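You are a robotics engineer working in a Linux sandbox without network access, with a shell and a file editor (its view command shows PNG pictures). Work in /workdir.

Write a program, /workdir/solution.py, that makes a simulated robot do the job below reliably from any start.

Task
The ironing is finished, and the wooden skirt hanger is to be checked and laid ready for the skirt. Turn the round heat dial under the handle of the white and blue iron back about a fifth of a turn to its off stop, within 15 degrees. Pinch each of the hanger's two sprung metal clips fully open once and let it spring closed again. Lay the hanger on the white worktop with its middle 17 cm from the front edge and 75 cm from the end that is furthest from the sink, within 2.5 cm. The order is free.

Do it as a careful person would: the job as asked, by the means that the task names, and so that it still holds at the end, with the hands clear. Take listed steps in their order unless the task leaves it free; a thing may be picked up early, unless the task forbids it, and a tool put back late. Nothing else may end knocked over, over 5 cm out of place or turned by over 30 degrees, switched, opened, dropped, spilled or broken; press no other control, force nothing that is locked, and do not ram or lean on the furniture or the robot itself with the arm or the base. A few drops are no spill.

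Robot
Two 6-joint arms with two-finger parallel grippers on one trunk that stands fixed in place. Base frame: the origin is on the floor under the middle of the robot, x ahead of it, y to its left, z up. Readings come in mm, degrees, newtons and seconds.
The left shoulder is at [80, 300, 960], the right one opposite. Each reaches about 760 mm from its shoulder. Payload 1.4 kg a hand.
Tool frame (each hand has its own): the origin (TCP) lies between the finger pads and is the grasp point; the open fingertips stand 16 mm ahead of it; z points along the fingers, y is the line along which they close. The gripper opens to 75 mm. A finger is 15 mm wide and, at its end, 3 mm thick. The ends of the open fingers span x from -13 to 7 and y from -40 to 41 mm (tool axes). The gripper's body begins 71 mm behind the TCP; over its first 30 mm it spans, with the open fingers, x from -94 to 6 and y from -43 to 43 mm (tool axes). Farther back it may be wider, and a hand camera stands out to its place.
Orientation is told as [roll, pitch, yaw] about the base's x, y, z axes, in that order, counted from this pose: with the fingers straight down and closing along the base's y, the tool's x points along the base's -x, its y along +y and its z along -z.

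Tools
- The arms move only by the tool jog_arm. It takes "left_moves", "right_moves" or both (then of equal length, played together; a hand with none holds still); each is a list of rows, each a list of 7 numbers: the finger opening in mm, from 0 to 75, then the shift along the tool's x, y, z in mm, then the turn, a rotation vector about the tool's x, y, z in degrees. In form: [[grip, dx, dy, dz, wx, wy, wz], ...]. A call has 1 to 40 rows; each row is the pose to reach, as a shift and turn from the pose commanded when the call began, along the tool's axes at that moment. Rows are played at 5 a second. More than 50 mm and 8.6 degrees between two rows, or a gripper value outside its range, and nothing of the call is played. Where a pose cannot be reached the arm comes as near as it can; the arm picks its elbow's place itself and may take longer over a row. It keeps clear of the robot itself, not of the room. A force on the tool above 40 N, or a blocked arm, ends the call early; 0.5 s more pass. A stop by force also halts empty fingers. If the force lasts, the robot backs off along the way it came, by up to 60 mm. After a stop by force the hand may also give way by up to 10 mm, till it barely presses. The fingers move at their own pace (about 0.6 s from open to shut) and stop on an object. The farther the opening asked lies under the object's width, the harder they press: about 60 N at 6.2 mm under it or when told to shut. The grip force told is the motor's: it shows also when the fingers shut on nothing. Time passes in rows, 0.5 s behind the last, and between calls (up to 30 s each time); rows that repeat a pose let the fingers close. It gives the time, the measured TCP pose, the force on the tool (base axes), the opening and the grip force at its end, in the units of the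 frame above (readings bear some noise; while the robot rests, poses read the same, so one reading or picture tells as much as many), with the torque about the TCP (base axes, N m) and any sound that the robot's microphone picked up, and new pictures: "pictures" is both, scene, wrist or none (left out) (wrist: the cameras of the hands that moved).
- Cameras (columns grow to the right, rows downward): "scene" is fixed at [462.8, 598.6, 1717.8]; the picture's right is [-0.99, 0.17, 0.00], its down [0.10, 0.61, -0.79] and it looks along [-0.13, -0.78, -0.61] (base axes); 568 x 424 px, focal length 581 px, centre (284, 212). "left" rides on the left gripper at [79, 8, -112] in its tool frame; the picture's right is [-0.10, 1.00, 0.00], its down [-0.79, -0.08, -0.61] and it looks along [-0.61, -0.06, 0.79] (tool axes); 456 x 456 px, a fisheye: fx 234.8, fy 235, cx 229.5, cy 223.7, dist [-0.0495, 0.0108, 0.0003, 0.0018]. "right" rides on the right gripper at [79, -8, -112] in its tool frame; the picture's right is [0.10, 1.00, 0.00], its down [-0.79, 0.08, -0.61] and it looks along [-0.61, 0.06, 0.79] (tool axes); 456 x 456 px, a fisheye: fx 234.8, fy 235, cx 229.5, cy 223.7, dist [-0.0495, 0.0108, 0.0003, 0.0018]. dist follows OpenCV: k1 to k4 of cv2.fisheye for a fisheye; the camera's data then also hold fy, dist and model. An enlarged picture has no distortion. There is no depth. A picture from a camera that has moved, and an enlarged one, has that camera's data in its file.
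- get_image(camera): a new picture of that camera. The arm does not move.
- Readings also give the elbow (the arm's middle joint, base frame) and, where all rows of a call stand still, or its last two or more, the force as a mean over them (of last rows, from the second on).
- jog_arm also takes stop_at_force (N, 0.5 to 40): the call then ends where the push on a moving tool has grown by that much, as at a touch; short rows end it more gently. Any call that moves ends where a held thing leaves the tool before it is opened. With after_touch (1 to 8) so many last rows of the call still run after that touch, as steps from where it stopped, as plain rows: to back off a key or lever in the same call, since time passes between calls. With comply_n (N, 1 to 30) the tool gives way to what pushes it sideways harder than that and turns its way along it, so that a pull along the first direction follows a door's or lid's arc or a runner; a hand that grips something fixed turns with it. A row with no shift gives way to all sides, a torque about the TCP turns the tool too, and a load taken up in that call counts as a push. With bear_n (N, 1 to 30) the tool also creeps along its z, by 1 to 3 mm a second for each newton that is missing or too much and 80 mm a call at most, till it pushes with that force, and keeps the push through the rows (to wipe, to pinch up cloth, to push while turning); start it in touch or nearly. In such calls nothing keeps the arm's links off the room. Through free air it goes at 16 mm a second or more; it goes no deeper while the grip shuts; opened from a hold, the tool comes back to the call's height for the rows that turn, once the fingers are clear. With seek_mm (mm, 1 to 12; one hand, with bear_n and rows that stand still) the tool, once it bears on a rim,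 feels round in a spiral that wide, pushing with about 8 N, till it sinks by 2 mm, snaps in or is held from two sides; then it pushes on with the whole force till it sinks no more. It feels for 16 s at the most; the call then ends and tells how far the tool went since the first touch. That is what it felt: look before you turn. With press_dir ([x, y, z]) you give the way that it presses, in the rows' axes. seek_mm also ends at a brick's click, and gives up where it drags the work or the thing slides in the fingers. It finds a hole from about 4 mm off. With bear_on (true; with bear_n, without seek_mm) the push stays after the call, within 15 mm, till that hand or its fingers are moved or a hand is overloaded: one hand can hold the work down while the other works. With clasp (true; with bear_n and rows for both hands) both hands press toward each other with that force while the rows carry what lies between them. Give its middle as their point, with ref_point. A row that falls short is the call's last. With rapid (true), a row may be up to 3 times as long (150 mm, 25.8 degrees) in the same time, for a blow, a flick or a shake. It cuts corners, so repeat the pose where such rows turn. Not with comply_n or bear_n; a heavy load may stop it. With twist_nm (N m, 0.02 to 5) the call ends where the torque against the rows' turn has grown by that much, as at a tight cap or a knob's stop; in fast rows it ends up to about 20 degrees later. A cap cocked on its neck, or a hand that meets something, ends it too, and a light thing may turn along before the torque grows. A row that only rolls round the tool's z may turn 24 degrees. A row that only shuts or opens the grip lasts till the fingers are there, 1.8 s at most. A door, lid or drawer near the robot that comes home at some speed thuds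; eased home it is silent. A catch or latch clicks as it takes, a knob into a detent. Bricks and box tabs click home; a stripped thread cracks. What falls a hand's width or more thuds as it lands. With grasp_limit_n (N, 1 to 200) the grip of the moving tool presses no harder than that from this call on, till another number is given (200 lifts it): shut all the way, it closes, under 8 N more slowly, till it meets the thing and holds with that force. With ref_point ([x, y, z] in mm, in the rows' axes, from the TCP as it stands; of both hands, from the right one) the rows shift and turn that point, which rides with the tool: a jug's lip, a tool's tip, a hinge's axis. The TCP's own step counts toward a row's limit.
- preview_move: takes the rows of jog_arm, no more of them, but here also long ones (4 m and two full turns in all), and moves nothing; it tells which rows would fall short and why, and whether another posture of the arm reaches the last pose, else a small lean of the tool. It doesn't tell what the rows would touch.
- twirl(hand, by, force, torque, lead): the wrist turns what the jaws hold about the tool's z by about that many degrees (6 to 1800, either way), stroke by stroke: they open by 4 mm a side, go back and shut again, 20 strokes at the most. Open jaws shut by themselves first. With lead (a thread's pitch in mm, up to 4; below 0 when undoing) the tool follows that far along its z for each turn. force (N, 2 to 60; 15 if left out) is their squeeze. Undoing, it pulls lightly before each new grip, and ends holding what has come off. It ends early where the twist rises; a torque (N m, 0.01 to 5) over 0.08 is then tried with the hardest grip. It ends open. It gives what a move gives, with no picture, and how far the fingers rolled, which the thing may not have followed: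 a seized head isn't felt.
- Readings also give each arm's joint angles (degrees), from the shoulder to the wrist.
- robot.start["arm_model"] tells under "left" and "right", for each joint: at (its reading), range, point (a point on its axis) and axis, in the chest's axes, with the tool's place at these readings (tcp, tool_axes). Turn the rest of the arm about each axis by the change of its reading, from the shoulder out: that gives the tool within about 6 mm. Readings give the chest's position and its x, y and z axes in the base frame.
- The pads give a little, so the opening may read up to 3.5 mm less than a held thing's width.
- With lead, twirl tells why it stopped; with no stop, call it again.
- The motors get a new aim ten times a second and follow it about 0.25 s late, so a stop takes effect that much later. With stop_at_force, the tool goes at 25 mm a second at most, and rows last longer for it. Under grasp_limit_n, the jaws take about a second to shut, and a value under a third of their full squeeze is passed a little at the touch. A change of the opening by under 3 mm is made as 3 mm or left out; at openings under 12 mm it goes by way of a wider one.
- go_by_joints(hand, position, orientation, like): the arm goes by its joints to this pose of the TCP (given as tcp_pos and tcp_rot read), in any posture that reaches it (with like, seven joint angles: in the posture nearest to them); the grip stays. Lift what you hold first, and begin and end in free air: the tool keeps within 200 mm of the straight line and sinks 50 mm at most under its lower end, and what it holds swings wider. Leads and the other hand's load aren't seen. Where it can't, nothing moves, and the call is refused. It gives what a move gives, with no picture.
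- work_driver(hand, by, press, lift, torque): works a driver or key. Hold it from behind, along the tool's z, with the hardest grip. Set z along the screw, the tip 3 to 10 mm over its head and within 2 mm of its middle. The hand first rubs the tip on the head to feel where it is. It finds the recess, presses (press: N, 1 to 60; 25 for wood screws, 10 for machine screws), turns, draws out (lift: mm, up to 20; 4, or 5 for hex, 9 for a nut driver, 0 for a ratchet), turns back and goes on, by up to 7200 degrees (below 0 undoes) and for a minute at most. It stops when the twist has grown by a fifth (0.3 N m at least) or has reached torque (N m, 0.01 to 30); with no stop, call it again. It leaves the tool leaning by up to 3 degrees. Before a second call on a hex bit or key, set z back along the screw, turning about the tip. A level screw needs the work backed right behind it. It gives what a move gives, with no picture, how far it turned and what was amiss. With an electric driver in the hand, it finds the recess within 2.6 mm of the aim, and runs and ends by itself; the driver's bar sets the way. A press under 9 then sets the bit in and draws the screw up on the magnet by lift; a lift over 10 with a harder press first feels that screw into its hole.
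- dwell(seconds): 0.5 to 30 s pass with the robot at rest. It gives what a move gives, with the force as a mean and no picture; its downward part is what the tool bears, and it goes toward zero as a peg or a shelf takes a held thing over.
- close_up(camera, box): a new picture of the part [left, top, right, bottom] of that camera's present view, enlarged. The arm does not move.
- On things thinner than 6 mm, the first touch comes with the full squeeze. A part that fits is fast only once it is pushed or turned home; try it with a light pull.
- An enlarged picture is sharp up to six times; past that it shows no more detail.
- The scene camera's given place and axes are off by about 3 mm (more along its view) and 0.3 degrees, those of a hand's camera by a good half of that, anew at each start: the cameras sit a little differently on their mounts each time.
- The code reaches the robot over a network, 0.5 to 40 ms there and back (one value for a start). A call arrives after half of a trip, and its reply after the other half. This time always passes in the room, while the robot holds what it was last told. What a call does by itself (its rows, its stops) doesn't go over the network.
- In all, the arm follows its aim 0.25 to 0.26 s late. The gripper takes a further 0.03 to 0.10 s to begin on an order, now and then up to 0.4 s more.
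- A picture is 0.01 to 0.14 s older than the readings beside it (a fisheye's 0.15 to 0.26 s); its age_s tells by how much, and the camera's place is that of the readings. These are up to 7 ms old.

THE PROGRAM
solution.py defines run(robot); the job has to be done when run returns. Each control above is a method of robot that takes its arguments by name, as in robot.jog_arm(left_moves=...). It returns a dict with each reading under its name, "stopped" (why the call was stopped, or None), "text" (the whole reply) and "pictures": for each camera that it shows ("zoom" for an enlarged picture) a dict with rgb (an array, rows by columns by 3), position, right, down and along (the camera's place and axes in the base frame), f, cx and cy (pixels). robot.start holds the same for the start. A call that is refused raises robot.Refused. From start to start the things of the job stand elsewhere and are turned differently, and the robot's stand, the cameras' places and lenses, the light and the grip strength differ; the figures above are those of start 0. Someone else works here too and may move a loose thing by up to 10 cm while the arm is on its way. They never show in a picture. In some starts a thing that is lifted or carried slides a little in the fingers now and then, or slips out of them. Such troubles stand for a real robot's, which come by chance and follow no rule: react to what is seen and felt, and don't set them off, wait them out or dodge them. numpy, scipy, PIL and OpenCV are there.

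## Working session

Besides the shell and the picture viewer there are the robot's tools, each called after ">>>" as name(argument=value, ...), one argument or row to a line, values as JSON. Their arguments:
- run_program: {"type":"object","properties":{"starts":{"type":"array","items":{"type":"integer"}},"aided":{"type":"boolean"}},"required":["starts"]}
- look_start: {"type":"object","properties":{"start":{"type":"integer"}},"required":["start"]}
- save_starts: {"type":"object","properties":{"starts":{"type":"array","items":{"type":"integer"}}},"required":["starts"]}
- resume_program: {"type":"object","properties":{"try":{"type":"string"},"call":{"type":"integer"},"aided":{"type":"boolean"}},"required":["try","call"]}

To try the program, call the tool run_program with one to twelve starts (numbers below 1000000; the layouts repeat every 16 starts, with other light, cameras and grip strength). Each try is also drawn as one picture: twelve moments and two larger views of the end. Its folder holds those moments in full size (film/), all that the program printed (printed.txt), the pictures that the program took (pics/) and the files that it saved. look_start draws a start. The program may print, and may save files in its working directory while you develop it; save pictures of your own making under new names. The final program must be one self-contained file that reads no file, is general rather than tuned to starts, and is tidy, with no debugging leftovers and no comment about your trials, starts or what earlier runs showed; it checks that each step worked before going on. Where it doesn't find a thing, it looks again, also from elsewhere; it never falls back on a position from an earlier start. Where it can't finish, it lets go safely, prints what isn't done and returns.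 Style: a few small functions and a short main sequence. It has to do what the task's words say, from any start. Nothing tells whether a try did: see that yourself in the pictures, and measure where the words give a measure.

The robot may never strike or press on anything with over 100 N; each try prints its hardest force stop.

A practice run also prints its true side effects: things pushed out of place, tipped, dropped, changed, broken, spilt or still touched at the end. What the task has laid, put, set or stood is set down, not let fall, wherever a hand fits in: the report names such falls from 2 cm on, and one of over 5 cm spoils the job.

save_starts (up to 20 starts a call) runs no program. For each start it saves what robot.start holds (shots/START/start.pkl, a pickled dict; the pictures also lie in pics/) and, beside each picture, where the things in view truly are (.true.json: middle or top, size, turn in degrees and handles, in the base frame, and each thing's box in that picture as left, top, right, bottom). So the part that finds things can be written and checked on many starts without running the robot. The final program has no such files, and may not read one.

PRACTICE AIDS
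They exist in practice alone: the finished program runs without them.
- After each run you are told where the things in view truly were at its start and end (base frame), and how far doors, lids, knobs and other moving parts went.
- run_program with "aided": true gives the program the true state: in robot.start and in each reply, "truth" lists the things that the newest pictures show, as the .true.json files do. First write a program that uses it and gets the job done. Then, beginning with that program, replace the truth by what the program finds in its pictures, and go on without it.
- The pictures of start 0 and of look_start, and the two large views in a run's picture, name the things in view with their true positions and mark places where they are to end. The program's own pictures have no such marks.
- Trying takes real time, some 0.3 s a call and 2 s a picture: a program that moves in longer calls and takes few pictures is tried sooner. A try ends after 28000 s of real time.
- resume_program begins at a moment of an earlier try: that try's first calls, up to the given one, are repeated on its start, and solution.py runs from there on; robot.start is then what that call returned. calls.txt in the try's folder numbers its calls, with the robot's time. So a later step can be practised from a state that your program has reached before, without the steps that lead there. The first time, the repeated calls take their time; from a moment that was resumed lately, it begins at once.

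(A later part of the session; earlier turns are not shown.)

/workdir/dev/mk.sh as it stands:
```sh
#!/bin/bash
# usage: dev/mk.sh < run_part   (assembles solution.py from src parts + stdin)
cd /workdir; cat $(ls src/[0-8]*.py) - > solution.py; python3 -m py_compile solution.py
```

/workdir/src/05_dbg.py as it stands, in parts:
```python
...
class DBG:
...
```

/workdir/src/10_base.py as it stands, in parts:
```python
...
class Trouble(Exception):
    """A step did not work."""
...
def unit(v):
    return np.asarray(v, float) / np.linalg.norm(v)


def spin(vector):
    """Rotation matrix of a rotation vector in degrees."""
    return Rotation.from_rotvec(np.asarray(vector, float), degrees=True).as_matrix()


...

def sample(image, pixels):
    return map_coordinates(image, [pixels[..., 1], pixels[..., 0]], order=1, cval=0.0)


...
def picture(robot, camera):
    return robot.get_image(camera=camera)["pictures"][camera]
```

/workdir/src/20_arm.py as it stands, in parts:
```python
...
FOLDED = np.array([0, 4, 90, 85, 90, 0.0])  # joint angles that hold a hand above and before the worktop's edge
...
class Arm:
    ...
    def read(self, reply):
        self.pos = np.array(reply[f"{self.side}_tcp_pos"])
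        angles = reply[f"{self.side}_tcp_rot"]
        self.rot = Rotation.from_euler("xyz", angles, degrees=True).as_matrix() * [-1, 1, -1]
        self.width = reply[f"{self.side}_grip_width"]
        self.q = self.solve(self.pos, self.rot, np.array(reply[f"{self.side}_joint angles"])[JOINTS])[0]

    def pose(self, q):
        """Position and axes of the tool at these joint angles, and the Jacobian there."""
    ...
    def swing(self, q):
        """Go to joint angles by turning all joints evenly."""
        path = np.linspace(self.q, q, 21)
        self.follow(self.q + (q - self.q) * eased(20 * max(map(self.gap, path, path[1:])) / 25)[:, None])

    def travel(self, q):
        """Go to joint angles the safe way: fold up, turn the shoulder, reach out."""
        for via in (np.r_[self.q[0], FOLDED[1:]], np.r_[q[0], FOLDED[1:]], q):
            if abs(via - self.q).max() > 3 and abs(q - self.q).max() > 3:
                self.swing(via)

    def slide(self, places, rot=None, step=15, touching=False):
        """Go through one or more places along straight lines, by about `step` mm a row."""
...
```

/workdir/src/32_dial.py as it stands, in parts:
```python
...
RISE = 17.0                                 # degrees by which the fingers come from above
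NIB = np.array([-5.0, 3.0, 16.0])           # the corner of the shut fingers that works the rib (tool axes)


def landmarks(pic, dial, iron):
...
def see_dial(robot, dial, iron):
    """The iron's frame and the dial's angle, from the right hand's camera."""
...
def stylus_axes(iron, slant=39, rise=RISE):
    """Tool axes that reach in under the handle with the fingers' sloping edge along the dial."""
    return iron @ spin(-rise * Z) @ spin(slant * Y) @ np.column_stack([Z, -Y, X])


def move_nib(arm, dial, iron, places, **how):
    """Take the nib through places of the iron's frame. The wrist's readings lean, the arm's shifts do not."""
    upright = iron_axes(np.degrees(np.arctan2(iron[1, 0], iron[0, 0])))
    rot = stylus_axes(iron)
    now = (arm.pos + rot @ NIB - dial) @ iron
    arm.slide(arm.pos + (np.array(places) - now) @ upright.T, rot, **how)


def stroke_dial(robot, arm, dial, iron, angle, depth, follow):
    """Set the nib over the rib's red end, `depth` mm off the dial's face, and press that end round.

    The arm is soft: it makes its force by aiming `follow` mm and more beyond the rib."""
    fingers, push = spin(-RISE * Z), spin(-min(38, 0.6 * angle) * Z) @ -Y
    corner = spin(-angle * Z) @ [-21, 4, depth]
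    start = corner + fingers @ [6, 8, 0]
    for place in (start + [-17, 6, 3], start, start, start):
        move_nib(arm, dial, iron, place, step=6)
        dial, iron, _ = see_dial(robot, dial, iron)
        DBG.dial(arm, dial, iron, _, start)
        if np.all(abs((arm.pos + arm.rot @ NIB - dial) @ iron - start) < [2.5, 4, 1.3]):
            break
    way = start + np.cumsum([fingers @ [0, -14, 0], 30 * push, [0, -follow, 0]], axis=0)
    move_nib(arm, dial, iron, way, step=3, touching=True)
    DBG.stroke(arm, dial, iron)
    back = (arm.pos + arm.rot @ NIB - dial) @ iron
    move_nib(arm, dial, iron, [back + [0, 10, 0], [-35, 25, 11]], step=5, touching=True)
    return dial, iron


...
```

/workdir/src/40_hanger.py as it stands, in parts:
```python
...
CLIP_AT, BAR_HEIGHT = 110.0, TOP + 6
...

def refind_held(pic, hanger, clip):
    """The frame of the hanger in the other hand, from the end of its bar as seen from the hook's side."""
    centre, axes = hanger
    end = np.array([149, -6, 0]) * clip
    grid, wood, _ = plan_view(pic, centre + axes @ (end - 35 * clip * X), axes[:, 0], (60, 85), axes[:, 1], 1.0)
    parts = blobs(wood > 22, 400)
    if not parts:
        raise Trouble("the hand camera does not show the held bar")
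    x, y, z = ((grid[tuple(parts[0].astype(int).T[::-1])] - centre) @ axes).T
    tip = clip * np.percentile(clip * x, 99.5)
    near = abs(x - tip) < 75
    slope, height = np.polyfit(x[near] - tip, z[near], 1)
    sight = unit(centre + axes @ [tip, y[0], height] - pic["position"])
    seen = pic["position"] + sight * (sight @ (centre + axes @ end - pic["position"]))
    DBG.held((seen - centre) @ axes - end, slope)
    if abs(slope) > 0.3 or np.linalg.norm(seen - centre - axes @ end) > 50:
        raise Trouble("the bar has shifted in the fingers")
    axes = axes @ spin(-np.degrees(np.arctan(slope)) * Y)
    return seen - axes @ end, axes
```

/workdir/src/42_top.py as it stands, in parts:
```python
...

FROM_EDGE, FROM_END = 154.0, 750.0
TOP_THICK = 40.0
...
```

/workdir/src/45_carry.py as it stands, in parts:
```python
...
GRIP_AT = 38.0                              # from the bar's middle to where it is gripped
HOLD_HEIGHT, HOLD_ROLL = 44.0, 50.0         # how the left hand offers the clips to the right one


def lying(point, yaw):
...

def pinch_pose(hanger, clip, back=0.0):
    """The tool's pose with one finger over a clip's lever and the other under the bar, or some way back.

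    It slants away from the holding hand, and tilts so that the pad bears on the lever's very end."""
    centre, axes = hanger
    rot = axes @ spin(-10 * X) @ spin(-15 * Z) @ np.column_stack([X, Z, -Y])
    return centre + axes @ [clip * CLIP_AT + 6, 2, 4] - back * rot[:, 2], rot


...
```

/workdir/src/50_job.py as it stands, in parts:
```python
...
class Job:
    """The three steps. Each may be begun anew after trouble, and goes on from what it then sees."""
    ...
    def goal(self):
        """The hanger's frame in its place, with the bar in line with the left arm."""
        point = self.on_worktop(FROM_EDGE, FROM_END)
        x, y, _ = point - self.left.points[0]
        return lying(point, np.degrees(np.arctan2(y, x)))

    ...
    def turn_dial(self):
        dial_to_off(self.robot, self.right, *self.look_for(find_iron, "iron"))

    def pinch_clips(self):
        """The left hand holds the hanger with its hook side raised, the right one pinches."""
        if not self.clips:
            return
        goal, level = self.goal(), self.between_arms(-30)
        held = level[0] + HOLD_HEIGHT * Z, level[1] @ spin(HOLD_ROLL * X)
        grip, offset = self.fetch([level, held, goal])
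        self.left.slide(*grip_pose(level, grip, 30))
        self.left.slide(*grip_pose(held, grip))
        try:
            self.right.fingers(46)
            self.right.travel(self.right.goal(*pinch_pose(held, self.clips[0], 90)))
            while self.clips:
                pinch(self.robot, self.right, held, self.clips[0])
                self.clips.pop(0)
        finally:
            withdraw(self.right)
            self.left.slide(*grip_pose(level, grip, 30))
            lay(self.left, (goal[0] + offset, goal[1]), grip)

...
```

```bash
cd /workdir; python3 - <<'E'
p='src/10_base.py'; s=open(p).read()
s=s.replace('''def sample(image''','''def crossing(sights, guess):
    """The point on the last of some lines of sight that best fits the others and, much less so, a guess."""
    eye, way = sights[-1]
    slants = [(np.cross(w, way), np.cross(w, e - eye)) for e, w in sights] + [(0.1 * way, 0.1 * (guess - eye))]
    return eye + way * sum(a @ b for a, b in slants) / sum(a @ a for a, _ in slants)


def sample(image''')
open(p,'w').write(s)

p='src/40_hanger.py'; s=open(p).read()
s=s.replace('''def refind_held(pic, hanger, clip):
    """The frame of the hanger in the other hand, from the end of its bar as seen from the hook's side."""''','''def refind_held(pic, hanger, clip, sights):
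    """The frame of the hanger in the other hand, from the end of its bar as seen from the hook's side.

    Adds the line of sight to that end to the earlier ones, which give its distance."""''')
s=s.replace('''    sight = unit(centre + axes @ [tip, y[0], height] - pic["position"])
    seen = pic["position"] + sight * (sight @ (centre + axes @ end - pic["position"]))
''','''    sights.append((pic["position"], unit(centre + axes @ [tip, y[0], height] - pic["position"])))
    seen = crossing(sights, centre + axes @ end)
''')
open(p,'w').write(s)

p='src/45_carry.py'; s=open(p).read()
i=s.index('def pinch_pose')
s=s[:i]+'''def pinch_pose(hanger, clip, back=0.0, aside=0.0):
    """The tool's pose with one finger over a clip's lever and the other under the bar, or some way off.

    It slants toward the robot, and tilts so that the pad bears on the lever's very end."""
    centre, axes = hanger
    rot = axes @ spin(-10 * X) @ spin(-15 * Z) @ np.column_stack([X, Z, -Y])
    return centre + axes @ [clip * CLIP_AT + 5, 0, 4] - rot @ [aside, 0, back], rot


def pinch(robot, arm, hanger, clip):
    """Pinch a clip of the held hanger open and let it spring shut.

    Fully open, it thuds against its stop and keeps the fingers farther apart than the bare bar."""
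    deeper = 0
    for _ in range(3):
        sights = []
        for back, aside in APPROACH:
            arm.slide(*pinch_pose(hanger, clip, back, aside))
            hanger = refind_held(picture(robot, arm.side), hanger, clip, sights)
        arm.slide(*pinch_pose(hanger, clip, 36), step=6)
        arm.slide(*pinch_pose(hanger, clip, -deeper), step=6, touching=True)
        DBG.pinch(arm, hanger, clip, deeper, 0)
        width = arm.fingers(0)
        opened = arm.heard_thud and 14 < width < 22
        DBG.pinch(arm, hanger, clip, deeper, 1)
        arm.fingers(46)
        arm.slide(*pinch_pose(hanger, clip, 90), touching=True)
        if opened:
            return
        deeper += 12 if width <= 14 else -8
    raise Trouble("a clip was not pinched fully open")
'''
s=s.replace('''offers the clips to the right one
''','''offers the clips to the right one
APPROACH = (95, 50), (67, 25), (40, 0)      # how far back and aside from a clip the right hand looks at it
''')
open(p,'w').write(s)

p='src/50_job.py'; s=open(p).read()
s=s.replace("pinch_pose(held, self.clips[0], 90)","pinch_pose(held, self.clips[0], *APPROACH[0])")
open(p,'w').write(s)

p='src/32_dial.py'; s=open(p).read()
i=s.index('def stroke_dial')
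s=s[:i]+'''def touch_face(robot, arm, dial, iron):
    """Rest the nib on the dial's face; gives how high the camera then takes it to be."""
    for height, touching in ((9, False), (-5, True)):
        move_nib(arm, dial, iron, [-13, -13, height], step=3 if touching else 8, touching=touching)
        dial, iron, _ = see_dial(robot, dial, iron)
        DBG.dial(arm, dial, iron, _)
    face = nib_of(arm, dial, iron)[2]
    move_nib(arm, dial, iron, [[-20, -13, 13], [-45, 0, 15], STAND_OFF], step=8, touching=True)
    return face


def stroke_dial(robot, arm, dial, iron, angle, height, follow):
    """Set the nib over the rib's red end, `height` mm off the dial's face, and press that end round.

    The arm is soft: it makes its force by aiming `follow` mm and more beyond the rib."""
    fingers, push = spin(-RISE * Z), spin(-min(38, 10 + 0.5 * angle) * Z) @ -Y
    start = spin(-angle * Z) @ [-21, 4, height] + fingers @ [6, 8, 0]
    for place in (start + [-17, 6, 3], start, start, start):
        move_nib(arm, dial, iron, place, step=6)
        dial, iron, _ = see_dial(robot, dial, iron)
        DBG.dial(arm, dial, iron, _, start)
        if np.all(abs(nib_of(arm, dial, iron) - start) < [2.5, 4, 1.5]):
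            break
    way = start + np.cumsum([fingers @ [0, -14, 0], 30 * push, [0, -follow, 0]], axis=0)
    move_nib(arm, dial, iron, way, step=3, touching=True)
    DBG.stroke(arm, dial, iron)
    move_nib(arm, dial, iron, [nib_of(arm, dial, iron) + [0, 10, 0], [-35, 25, 11]], step=5, touching=True)


def dial_to_off(robot, arm, dial, iron):
    """Turn the dial of the iron in this frame to off with the shut fingers."""
    arm.fingers(0)
    outside = arm.goal(dial + iron @ [-115, 45, 70], stylus_axes(iron, slant=50, rise=27))
    arm.travel(outside)
    dial, iron, angle = see_dial(robot, dial, iron)
    DBG.dial(arm, dial, iron, angle)
    face = None
    for height, follow in ((2.5, 20), (2.5, 35), (1.5, 35), (3.5, 40), (None, None)):
        move_nib(arm, dial, iron, STAND_OFF)
        dial, iron, angle = see_dial(robot, dial, iron)
        DBG.dial(arm, dial, iron, angle)
        if angle is None or angle < 4 or height is None:
            break
        if face is None:
            face = touch_face(robot, arm, dial, iron)
        stroke_dial(robot, arm, dial, iron, angle, face + height, follow)
    arm.swing(outside)
    arm.travel(FOLDED)
    if angle is None or angle > 10:
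        raise Trouble("the dial was not seen at its off stop")
'''
s=s.replace('''def move_nib''','''def nib_of(arm, dial, iron):
    return (arm.pos + arm.rot @ NIB - dial) @ iron


def move_nib''')
s=s.replace('''works the rib (tool axes)
''','''works the rib (tool axes)
STAND_OFF = [-55, 35, 12]                   # with the nib here, the hand's camera sees the whole dial
''')
open(p,'w').write(s)
E
dev/mk.sh </dev/null; cat > dev/sum.sh <<'E'
#!/bin/bash
# summary of a run's debug logs: dev/sum.sh 020 [pattern]
for d in /workdir/runs/$1_*; do echo "== $d"; grep "${2:-stroke\|pinch\|Trouble\|miss\|TEXT\|NOT}" $d/dbg.txt | sed 's/array//; s/  */ /g' | cut -c1-${3:-150}; done
E
chmod +x dev/sum.sh
```

```text
(no output)
```

>>> run_program(
  starts=[0,2,4,15],
  aided=true,
)

```text
start 0: the program ran to its end; ended at 237 s after 130 calls; force stops 0; side effects: none; picture: runs/020_start0/film.png
truly, at the start (base frame, mm): steam iron heat dial middle [575.0, -571.0, 1018.0], turned to 70.0 degrees (shut 0.0, open 270.0); skirt hanger left clip middle [553.0, -176.0, 923.0], turned to -0.0 degrees (shut 0.0, open 22.0); skirt hanger right clip middle [333.0, -176.0, 923.0], turned to -0.0 degrees (shut 0.0, open 22.0); skirt hanger middle [443.0, -197.0, 916.0], turned -180.0 degrees; white worktop top [480.0, -150.0, 910.0], turned -180.0 degrees; boiler mains switch middle [211.0, -687.0, 1101.0], turned to 10.0 degrees (shut -10.0, open 10.0); washer programme dial middle [299.0, 170.0, 754.0], turned to 0.0 degrees (shut 0.0, open 300.0); washer start button middle [305.0, 373.0, 730.0], slid to -0.0 (shut 0.0, open 3.0); washer extra rinse button middle [305.0, 417.0, 730.0], slid to -0.0 (shut 0.0, open 3.0); washer spin speed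 button middle [305.0, 461.0, 730.0], slid to -0.0 (shut 0.0, open 3.0); steam iron middle [569.0, -569.0, 1035.0], turned 160.0 degrees; detergent drawer middle [367.0, 610.0, 736.0], slid to 0.0 (shut 0.0, open 150.0); steam iron cord middle [621.0, -638.0, 918.0]; handkerchief middle [718.0, 422.0, 918.0], its own corners [[817.0, 533.0, 919.0], [610.0, 518.0, 918.0], [619.0, 311.0, 918.0], [826.0, 324.0, 918.0]], 100% lying open
truly, at the end (base frame, mm): steam iron heat dial middle [576.0, -572.0, 1018.0], turned to 0.0 degrees (shut 0.0, open 270.0); skirt hanger left clip middle [588.0, 7.0, 923.0], turned to -0.0 degrees (shut 0.0, open 22.0); skirt hanger right clip middle [401.0, 123.0, 923.0], turned to -0.0 degrees (shut 0.0, open 22.0); skirt hanger middle [484.0, 47.0, 916.0], turned 148.0 degrees; white worktop top [480.0, -150.0, 910.0], turned -180.0 degrees; washer spin speed button middle [305.0, 461.0, 730.0], slid to -0.0 (shut 0.0, open 3.0); washer extra rinse button middle [305.0, 417.0, 730.0], slid to -0.0 (shut 0.0, open 3.0); washer start button middle [305.0, 373.0, 730.0], slid to -0.0 (shut 0.0, open 3.0); detergent drawer middle [367.0, 610.0, 736.0], slid to 0.0 (shut 0.0, open 150.0); steam iron middle [570.0, -569.0, 1035.0], turned 160.0 degrees; washer programme dial middle [299.0, 170.0, 754.0], turned to 0.0 degrees (shut 0.0, open 300.0)
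truly, parts that move: steam iron heat dial turns from 0 (shut) to 270 (open) degrees: 70 at the start, -0 to 70 on the way, 0 at the end; skirt hanger left clip turns from 0 (shut) to 22 (open) degrees: -0 at the start, -0 to 22 on the way, -0 at the end; skirt hanger right clip turns from 0 (shut) to 22 (open) degrees: -0 at the start, -0 to 22 on the way, -0 at the end; boiler mains switch turns from -10 (shut) to 10 (open) degrees: 10 at the start, 10 to 10 on the way, 10 at the end; washer programme dial turns from 0 (shut) to 300 (open) degrees: 0 at the start, 0 to 0 on the way, 0 at the end; washer start button slides from 0 (shut) to 3 (open) mm: -0 at the start, -0 to -0 on the way, -0 at the end; washer extra rinse button slides from 0 (shut) to 3 (open) mm: -0 at the start, -0 to -0 on the way, -0 at the end; washer spin speed button slides from 0 (shut) to 3 (open) mm: -0 at the start, -0 to -0 on the way, -0 at the end

start 2: the program ran to its end; ended at 255 s after 145 calls; force stops 0; side effects: none; picture: runs/020_start2/film.png
truly, at the start (base frame, mm): steam iron heat dial middle [575.0, -421.0, 1018.0], turned to 70.0 degrees (shut 0.0, open 270.0); skirt hanger left clip middle [576.0, -85.0, 923.0], turned to -0.0 degrees (shut 0.0, open 22.0); skirt hanger right clip middle [356.0, -85.0, 923.0], turned to -0.0 degrees (shut 0.0, open 22.0); skirt hanger middle [466.0, -106.0, 916.0], turned -180.0 degrees; white worktop top [480.0, 0.0, 910.0], turned -180.0 degrees; washer programme dial middle [299.0, 320.0, 754.0], turned to 0.0 degrees (shut 0.0, open 300.0); washer start button middle [305.0, 523.0, 730.0], slid to -0.0 (shut 0.0, open 3.0); washer extra rinse button middle [305.0, 567.0, 730.0], slid to -0.0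 (shut 0.0, open 3.0); steam iron middle [569.0, -419.0, 1035.0], turned 160.0 degrees; washer spin speed button middle [305.0, 611.0, 730.0], slid to -0.0 (shut 0.0, open 3.0); steam iron cord middle [621.0, -488.0, 918.0]; detergent drawer middle [367.0, 760.0, 736.0], slid to 0.0 (shut 0.0, open 150.0)
truly, at the end (base frame, mm): steam iron heat dial middle [577.0, -421.0, 1018.0], turned to 0.0 degrees (shut 0.0, open 270.0); skirt hanger left clip middle [600.0, 203.0, 923.0], turned to -0.0 degrees (shut 0.0, open 22.0); skirt hanger right clip middle [385.0, 249.0, 923.0], turned to -0.0 degrees (shut 0.0, open 22.0); skirt hanger middle [488.0, 206.0, 916.0], turned 168.0 degrees; white worktop top [480.0, 0.0, 910.0], turned -180.0 degrees; boiler mains switch middle [211.0, -537.0, 1101.0], turned to 10.0 degrees (shut -10.0, open 10.0); washer start button middle [305.0, 523.0, 730.0], slid to -0.0 (shut 0.0, open 3.0); washer extra rinse button middle [305.0, 567.0, 730.0], slid to -0.0 (shut 0.0, open 3.0); steam iron middle [571.0, -419.0, 1035.0], turned 159.0 degrees; washer programme dial middle [299.0, 320.0, 754.0], turned to 0.0 degrees (shut 0.0, open 300.0); steam iron cord middle [622.0, -487.0, 918.0]
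truly, parts that move: steam iron heat dial turns from 0 (shut) to 270 (open) degrees: 70 at the start, 0 to 70 on the way, 0 at the end; skirt hanger left clip turns from 0 (shut) to 22 (open) degrees: -0 at the start, -0 to 22 on the way, -0 at the end; skirt hanger right clip turns from 0 (shut) to 22 (open) degrees: -0 at the start, -0 to 22 on the way, -0 at the end; washer programme dial turns from 0 (shut) to 300 (open) degrees: 0 at the start, 0 to 0 on the way, 0 at the end; washer start button slides from 0 (shut) to 3 (open) mm: -0 at the start, -0 to -0 on the way, -0 at the end; washer extra rinse button slides from 0 (shut) to 3 (open) mm: -0 at the start, -0 to -0 on the way, -0 at the end; washer spin speed button slides from 0 (shut) to 3 (open) mm: -0 at the start, -0 to -0 on the way, -0 at the end; detergent drawer slides from 0 (shut) to 150 (open) mm: 0 at the start, 0 to 0 on the way, 0 at the end

start 4: the program ran to its end; ended at 256 s after 145 calls; force stops 0; side effects: none; picture: runs/020_start4/film.png
truly, at the start (base frame, mm): steam iron heat dial middle [625.0, -471.0, 1018.0], turned to 70.0 degrees (shut 0.0, open 270.0); skirt hanger left clip middle [606.0, -162.0, 923.0], turned to -0.0 degrees (shut 0.0, open 22.0); skirt hanger right clip middle [386.0, -162.0, 923.0], turned to -0.0 degrees (shut 0.0, open 22.0); skirt hanger middle [496.0, -183.0, 916.0], turned -180.0 degrees; white worktop top [530.0, -50.0, 910.0], turned -180.0 degrees; washer programme dial middle [349.0, 270.0, 754.0], turned to 0.0 degrees (shut 0.0, open 300.0); washer start button middle [355.0, 473.0, 730.0], slid to -0.0 (shut 0.0, open 3.0); washer extra rinse button middle [355.0, 517.0, 730.0], slid to -0.0 (shut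 0.0, open 3.0); washer spin speed button middle [355.0, 561.0, 730.0], slid to -0.0 (shut 0.0, open 3.0); bucket handle middle [399.0, 81.0, 666.0], turned to -0.0 degrees (shut 0.0, open 200.0); boiler mains switch middle [261.0, -587.0, 1101.0], turned to 10.0 degrees (shut -10.0, open 10.0); steam iron middle [619.0, -469.0, 1035.0], turned 160.0 degrees; steam iron cord middle [671.0, -538.0, 918.0]; bucket middle [452.0, 5.0, 601.0], turned -180.0 degrees
truly, at the end (base frame, mm): steam iron heat dial middle [625.0, -471.0, 1018.0], turned to 0.0 degrees (shut 0.0, open 270.0); skirt hanger left clip middle [640.0, 128.0, 923.0], turned to -0.0 degrees (shut 0.0, open 22.0); skirt hanger right clip middle [429.0, 191.0, 923.0], turned to -0.0 degrees (shut 0.0, open 22.0); skirt hanger middle [529.0, 139.0, 916.0], turned 163.0 degrees; white worktop top [530.0, -50.0, 910.0], turned -180.0 degrees; washer start button middle [355.0, 473.0, 730.0], slid to -0.0 (shut 0.0, open 3.0); washer extra rinse button middle [355.0, 517.0, 730.0], slid to -0.0 (shut 0.0, open 3.0); washer spin speed button middle [355.0, 561.0, 730.0], slid to -0.0 (shut 0.0, open 3.0); washer programme dial middle [349.0, 270.0, 754.0], turned to 0.0 degrees (shut 0.0, open 300.0); steam iron middle [619.0, -469.0, 1035.0], turned 160.0 degrees; detergent drawer middle [417.0, 710.0, 736.0], slid to 0.0 (shut 0.0, open 150.0); steam iron cord middle [671.0, -538.0, 918.0]
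truly, parts that move: steam iron heat dial turns from 0 (shut) to 270 (open) degrees: 70 at the start, -0 to 70 on the way, 0 at the end; skirt hanger left clip turns from 0 (shut) to 22 (open) degrees: -0 at the start, -0 to 22 on the way, -0 at the end; skirt hanger right clip turns from 0 (shut) to 22 (open) degrees: -0 at the start, -0 to 22 on the way, -0 at the end; washer programme dial turns from 0 (shut) to 300 (open) degrees: 0 at the start, 0 to 0 on the way, 0 at the end; washer start button slides from 0 (shut) to 3 (open) mm: -0 at the start, -0 to -0 on the way, -0 at the end; washer extra rinse button slides from 0 (shut) to 3 (open) mm: -0 at the start, -0 to -0 on the way, -0 at the end; washer spin speed button slides from 0 (shut) to 3 (open) mm: -0 at the start, -0 to -0 on the way, -0 at the end; bucket handle turns from 0 (shut) to 200 (open) degrees: -0 at the start, -0 to -0 on the way, -0 at the end
Trouble in the step 'pinch both clips': the right arm stopped in row 9 (right hand): the held thing left the tool; the commanded pose is now the measured one
Trouble in the step 'pinch both clips': the left arm stopped in row 7 (left hand): the held thing left the tool; the commanded pose is now the measured one

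start 15: the program ran to its end; ended at 219 s after 129 calls; force stops 0; side effects: none; picture: runs/020_start15/film.png
truly, at the start (base frame, mm): steam iron heat dial middle [575.0, -421.0, 1018.0], turned to 70.0 degrees (shut 0.0, open 270.0); skirt hanger left clip middle [582.0, -126.0, 923.0], turned to -0.0 degrees (shut 0.0, open 22.0); skirt hanger right clip middle [362.0, -126.0, 923.0], turned to -0.0 degrees (shut 0.0, open 22.0); skirt hanger middle [472.0, -147.0, 916.0], turned -180.0 degrees; white worktop top [480.0, 0.0, 910.0], turned -180.0 degrees; boiler mains switch middle [211.0, -537.0, 1101.0], turned to 10.0 degrees (shut -10.0, open 10.0); washer start button middle [305.0, 523.0, 730.0], slid to -0.0 (shut 0.0, open 3.0); washer programme dial middle [299.0, 320.0, 754.0], turned to 0.0 degrees (shut 0.0, open 300.0); washer extra rinse button middle [305.0, 567.0, 730.0], slid to -0.0 (shut 0.0, open 3.0); steam iron middle [569.0, -419.0, 1035.0], turned 160.0 degrees; washer spin speed button middle [305.0, 611.0, 730.0], slid to -0.0 (shut 0.0, open 3.0); steam iron cord middle [621.0, -488.0, 918.0]; detergent drawer middle [367.0, 760.0, 736.0], slid to 0.0 (shut 0.0, open 150.0)
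truly, at the end (base frame, mm): steam iron heat dial middle [575.0, -421.0, 1018.0], turned to 0.0 degrees (shut 0.0, open 270.0); skirt hanger left clip middle [595.0, 209.0, 923.0], turned to -0.0 degrees (shut 0.0, open 22.0); skirt hanger right clip middle [378.0, 248.0, 923.0], turned to -0.0 degrees (shut 0.0, open 22.0); skirt hanger middle [483.0, 208.0, 916.0], turned 170.0 degrees; white worktop top [480.0, 0.0, 910.0], turned -180.0 degrees; washer start button middle [305.0, 523.0, 730.0], slid to -0.0 (shut 0.0, open 3.0); washer extra rinse button middle [305.0, 567.0, 730.0], slid to -0.0 (shut 0.0, open 3.0); steam iron middle [569.0, -419.0, 1035.0], turned 160.0 degrees; washer spin speed button middle [305.0, 611.0, 730.0], slid to -0.0 (shut 0.0, open 3.0); washer programme dial middle [299.0, 320.0, 754.0], turned to 0.0 degrees (shut 0.0, open 300.0); steam iron cord middle [621.0, -488.0, 918.0]
truly, parts that move: steam iron heat dial turns from 0 (shut) to 270 (open) degrees: 70 at the start, 0 to 70 on the way, 0 at the end; skirt hanger left clip turns from 0 (shut) to 22 (open) degrees: -0 at the start, -0 to 22 on the way, -0 at the end; skirt hanger right clip turns from 0 (shut) to 22 (open) degrees: -0 at the start, -0 to 22 on the way, -0 at the end; boiler mains switch turns from -10 (shut) to 10 (open) degrees: 10 at the start, 10 to 10 on the way, 10 at the end; washer start button slides from 0 (shut) to 3 (open) mm: -0 at the start, -0 to -0 on the way, -0 at the end; washer programme dial turns from 0 (shut) to 300 (open) degrees: 0 at the start, 0 to 0 on the way, 0 at the end; washer extra rinse button slides from 0 (shut) to 3 (open) mm: -0 at the start, -0 to -0 on the way, -0 at the end; washer spin speed button slides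 from 0 (shut) to 3 (open) mm: -0 at the start, -0 to -0 on the way, -0 at the end
```

```bash
cd /workdir; mkdir -p keep; cp solution.py keep/sol020.py; dev/sum.sh 020 'stroke\|pinch\|Trouble\|miss\|thud\|NOT\|held \[\|goal' 125
```

```text
== /workdir/runs/020_start0
stroke end [-14.5 -2.4 6.4] lag [ 0. 32.5 -3.9] F [-0.9 6.1 -0. ]
goal [471.5 41.2 910. ] yaw 0.75 [12. 1.2 4.1 2.3]
 held [-8.9 6.7 -0.1] 0.5
 held [ 1. 1.5 -0.7] 0.2
 held [ 6.7 8.6 -1.1] -0.2
 pinch -1 0 err [ 0.2 0. -2. ] lag [-2.4 -3.7 0.1] w 45.2 (-0.0, ([ 2.4, -7.9, -13.1]))
TEXT ['heard: thud']
 pinch -1 0 err [-1.9 -0.1 -0.3] lag [ 0.1 -3.6 1.1] w 17.0 (22.0, ([ 1.5, -8.2, -12.7]))
 held [11.6 8.5 30. ] -1.7
 held [ 1.7 -3.3 -1.6] 5.1
 held [ 0.7 1.2 -3.2] 0.7
 pinch 1 0 err [ 1.4 -0.7 -2.1] lag [-3.2 -2.6 -1.8] w 46.2 (-0.0, ([-15. , -6.6, -23.3]))
TEXT ['heard: thud']
 pinch 1 0 err [ 1.4 -2.1 -4.1] lag [-3.6 -3.1 -4.1] w 16.7 (22.0, ([-15. , -6.6, -23.3]))
miss 9.5
miss 1.3
== /workdir/runs/020_start15
stroke end [-15.3 -30.1 3.2] lag [-1. 4.8 -0.6] F [-0.8 1.1 1.2]
stroke end [-16. -43.5 2.4] lag [-2.2 5.6 -0.6] F [-0.1 0.7 2.4]
goal [462.5 209.1 910. ] yaw 1.25 [16.8 1.6 4.7 1.2]
 held [ 8.1 -3.4 7.3] 2.2
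 held [-4.9 -9.7 1.2] 0.1
 held [ 4.1 6.5 -2.2] -0.3
 pinch -1 0 err [ 1.5 -0.7 -2.5] lag [-3.1 -2.6 -0.3] w 45.1 (-0.0, ([ 0.5, 3.1, -2.7]))
TEXT ['heard: thud']
 pinch -1 0 err [-0.1 -1.8 -3.4] lag [-1.8 -3.3 -1.7] w 18.9 (22.0, ([-0.8, -1.9, -4.5]))
 held [12.3 1.7 15.1] 1.4
 held [ 0.8 2. -2.1] -0.4
 held [ 0.4 -1. -2.9] 3.2
 pinch 1 0 err [ 0.7 -1.6 -2.9] lag [-2.3 -2. -2.5] w 45.8 (-0.0, ([-5.4, -3.1, -2.4]))
TEXT ['heard: thud']
 pinch 1 0 err [ 1. -1.7 -1.9] lag [-2. -1.2 -2. ] w 18.9 (22.0, ([-6.6, -5.8, -2.2]))
miss 2.6
== /workdir/runs/020_start2
stroke end [-19.3 -24.8 4.4] lag [ 0.1 8.3 -0.2] F [-0.2 1.5 1.1]
stroke end [-21.3 -44.8 4. ] lag [-1. 3.6 1.6] F [3.8 0.5 4.9]
goal [467.3 206. 910. ] yaw 0.25 [10.9 2. 3.7 1.2]
 held [ 8.1 -6.6 -14.3] 1.6
 held [-10.3 -19.4 3. ] 0.5
 held [-2.8 -2.9 2.8] -0.0
 pinch -1 0 err [ 1.1 -0.6 -1.4] lag [-3.9 -2. -0.3] w 45.2 (-0.0, ([ 3.8, 10.3, 2.3]))
TEXT ['heard: thud']
 pinch -1 0 err [-0.3 -0.9 -2.1] lag [-2.9 -3. -1. ] w 18.6 (22.0, ([3.9, 6.6, 2.1]))
 held [-6.7 1. -5.9] 2.6
 held [-0.8 -7.3 2.3] -0.4
 held [-2.5 -7.4 4. ] -0.4
 pinch 1 0 err [ 0.9 -0.7 -1.7] lag [-3.2 -2.3 -2.6] w 45.6 (-0.0, ([7.8, 4.7, 2.9]))
TEXT ['heard: thud']
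 pinch 1 0 err [ 0.8 -0.8 -2.5] lag [-3.4 -2.8 -3.2] w 18.6 (22.0, ([7.4, 2.3, 2.6]))
miss 13.5
miss 2.5
== /workdir/runs/020_start4
stroke end [-14.4 -2.3 4. ] lag [ 2.4 30.2 0.4] F [2.3 5.9 4.3]
goal [513.5 145. 910. ] yaw 1.00 [13.2 0.5 3.6 1.3]
Trouble in the step 'pinch both clips': the right arm stopped in row 9 (right hand): the held thing left the tool; the comman
 held [ 5. -4.7 -10.5] -1.3
 held [-0.4 -3.7 4.5] 0.4
 held [-2.3 -1.7 0.5] 0.9
 pinch -1 0 err [ 1.4 0.6 -1.5] lag [-2.9 -2.5 2.7] w 44.9 (-0.0, ([-0.7, -2. , -7.3]))
TEXT ['heard: thud']
 pinch -1 0 err [-0.5 0.2 -3.1] lag [-1.7 -4.3 1.4] w 17.9 (22.0, ([-0.6, -5. , -6.9]))
 held [8.6 0.1 8. ] -0.9
 held [ 0. 0. -0.1] -1.5
 held [-0. -0. -0.] 2.9
 pinch 1 0 err [ 0.1 0.7 -3.1] lag [-3.1 -3.7 -1.1] w 45.9 (-0.0, ([ -7.2, -4.5, -10.7]))
TEXT ['heard: thud']
 pinch 1 0 err [-0.2 0.4 -3.6] lag [-2.9 -4. -1.7] w 17.9 (22.0, ([ -7.6, -6.2, -10.3]))
Trouble in the step 'pinch both clips': the left arm stopped in row 7 (left hand): the held thing left the tool; the commande
miss 137.5
miss 5.5
```

```bash
cd /workdir; for s in 2 15; do grep '^nib\|^stroke\|click' runs/020_start$s/dbg.txt | sed 's/ dial.*ang/ ang/; s/  */ /g' | cut -c1-70 | paste - - ; done; grep -v '^nib\|^stroke\|held\|pinch ' runs/020_start4/dbg.txt | sed 's/  */ /g' | cut -c1-170
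```

```text
nib [-108.7 36. 77.7] ang 69.4 n 52 res 1.3 true 70.0 [579.0, -422.0, 	nib [-54.3 35.9 14.2] ang 69.8 n 65 res 0.6 true 70.0 [579.0, -422.0, 
nib [-12.4 -10. 7.8] ang 70.7 n 35 res 0.3 true 70.0 [579.0, -422.0, 1	nib [ -9.8 -13. 4.9] ang 70.7 n 35 res 0.7 true 70.0 [580.0, -422.0, 1
nib [-16.2 7.9 4.4] ang 69.9 n 48 res 0.8 true 70.0 [580.0, -422.0, 10	nib [ 0.2 -0.4 -3. ] ang 68.2 n 35 res 0.7 true 70.0 [580.0, -422.0, 1
nib [ 1.3 -2.3 -1.8] ang 68.0 n 31 res 1.3 true 70.0 [580.0, -422.0, 1	nib [ 1.7 -0.8 -1. ] ang 68.3 n 31 res 1.2 true 70.0 [580.0, -422.0, 1
stroke end [-19.3 -24.8 4.4] lag [ 0.1 8.3 -0.2] F [-0.2 1.5 1.1]	nib [-48.9 37.4 14.3] ang 69.4 n 62 res 0.5 true 69.8 [580.0, -422.0, 
nib [-20.6 7.8 3.9] ang 69.6 n 50 res 0.8 true 69.8 [580.0, -422.0, 10	nib [ 0.4 0.6 -1.1] ang 68.5 n 35 res 1.0 true 69.8 [580.0, -422.0, 10
TEXT ['heard: click']	stroke end [-21.3 -44.8 4. ] lag [-1. 3.6 1.6] F [3.8 0.5 4.9]
nib [-53.5 35.6 15.4] ang -2.2 n 66 res 0.7 true 0.0 [581.0, -423.0, 1	
nib [-121.2 37. 51.3] ang 70.2 n 84 res 1.0 true 70.0 [579.0, -422.0, 	nib [-54.9 35.5 12.4] ang 69.6 n 68 res 0.4 true 70.0 [579.0, -422.0, 
nib [-13.1 -13.9 9.7] ang 70.7 n 32 res 0.3 true 70.0 [579.0, -422.0, 	nib [-11.4 -11.5 -1.9] ang 70.2 n 35 res 0.3 true 69.8 [579.0, -422.0,
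nib [-17.4 3.7 5. ] ang 69.3 n 44 res 0.6 true 69.8 [579.0, -422.0, 10	nib [ 0.2 -1.9 -2.1] ang 68.4 n 31 res 1.1 true 69.8 [579.0, -422.0, 1
nib [ 0.6 -0.6 -2.3] ang 68.4 n 33 res 1.3 true 69.8 [579.0, -422.0, 1	nib [ 0.5 -0.9 -2.6] ang 68.4 n 33 res 1.6 true 69.8 [579.0, -422.0, 1
stroke end [-15.3 -30.1 3.2] lag [-1. 4.8 -0.6] F [-0.8 1.1 1.2]	nib [-49.5 34.8 11.6] ang 69.1 n 67 res 0.4 true 69.8 [579.0, -422.0, 
nib [-21.1 6.3 5.5] ang 69.3 n 52 res 0.6 true 69.8 [579.0, -422.0, 10	nib [ 0.1 -2.6 -2. ] ang 68.1 n 33 res 2.2 true 69.8 [579.0, -422.0, 1
nib [ 0.5 -1. 0.2] ang 69.2 n 29 res 0.7 true 69.8 [579.0, -422.0, 101	TEXT ['heard: click']
stroke end [-16. -43.5 2.4] lag [-2.2 5.6 -0.6] F [-0.1 0.7 2.4]	nib [-53.2 34.7 12.9] ang -2.3 n 69 res 0.4 true 0.0 [579.0, -422.0, 1
TEXT ['heard: click']
goal [513.5 145. 910. ] yaw 1.00 [13.2 0.5 3.6 1.3]
right bar [71] [7.4 2. ] 1.7
right bar [69] [6.8 1.2] 1.6
right down err [1.1 0.5 2.7] lag [ 1. 0.9 18.1] F [2.1, 1.6, 9.5] w 49.5 t 76.7 ([496.0, -183.0, 916.0], -180.0, 0)
right bar [71] [7.3 3.1] 1.8
right bar [69] [7.2 0.8] 1.6
right down err [-0.5 0.5 2.7] lag [ 1. 0.6 18.5] F [0.0, 0.3, 8.7] w 49.7 t 106.3 ([491.0, -186.0, 916.0], 180.0, 0)
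right lift err [-3.2 -0.3 -2.7] lag [-2.8 -0.6 -7.5] F [-1.1, -0.9, -3.1] w 15.1 t 110.1 ([486.0, -191.0, 935.0], 180.0, 6)
right down err [5.1 2.2 5. ] lag [ 7.3 1. 20.8] F [3.2, 3.0, 8.6] w 15.0 t 117.7 ([468.0, -46.0, 916.0], 168.0, 0)
fetch [465.7 -39.2 916. ] [-1. 0.2 0. ] (1, 25)
left bar [66] [ 1.5 -4.2] -1.2
left bar [66] [ 3.4 -3.5] -1.1
left down err [-0.6 0.1 1.1] lag [-2.6 -1.4 6.8] F [3.6, -4.7, 5.4] w 49.9 t 144.4 ([468.0, -46.0, 916.0], 168.0, 0)
left lift err [-2.5 1.5 -3.5] lag [-4.9 -1. -0.6] F [-4.2, 4.3, -2.9] w 15.2 t 148.4 ([464.0, -48.0, 941.0], 168.0, 2)
TEXT ['heard: thud']
TEXT ['heard: thud']
miss 137.5
fetch [479.1 23.6 916. ] [-0.9 0.5 0. ] (1, 20)
left bar [64] [-0.1 -5.4] -1.6
left bar [65] [ 0.2 -5.1] -1.6
left down err [-0.2 1.1 0.8] lag [-0.5 0.4 8.1] F [3.9, -2.8, 5.4] w 50.2 t 233.9 ([479.0, 18.0, 916.0], 151.0, 0)
left lift err [-3. 1.5 -4.2] lag [-3.8 -0.2 -0.4] F [-5.8, 2.2, -2.7] w 15.2 t 237.8 ([473.0, 14.0, 940.0], 151.0, 2)
left down err [ 1.9 -1. -0.2] lag [ 0.1 -2.8 5.6] F [-1.1, -0.6, 1.4] w 15.1 t 244.8 ([529.0, 139.0, 916.0], 163.0, 1)
miss 5.5
```

```bash
cd /workdir
python3 - <<'E'
p='/workdir/src/32_dial.py'; s=open(p).read()
s=s.replace("fingers @ [6, 8, 0]","fingers @ [4, 8, 0]").replace("((2.5, 20), (2.5, 35), (1.5, 35), (3.5, 40), (None, None))","((3, 20), (3, 35), (2, 35), (4, 40), (None, None))")
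s=s.replace("""        move_nib(arm, dial, iron, place, step=6)
""","""        move_nib(arm, dial, iron, place, step=6)
        DBG.say('read', nib_of(arm, dial, iron) - start, 'lag', (arm.pos - arm.pose(arm.aim)[0]) @ iron)
""")
open(p,'w').write(s)
E
sed -i 's/FROM_EDGE, FROM_END = 154.0/FROM_EDGE, FROM_END = 153.0/' src/42_top.py
cat > dev/run_dial.py <<'E'
def run(robot):
    Job(robot).turn_dial()
E
dev/mk.sh < dev/run_dial.py
```

```text
(no output)
```

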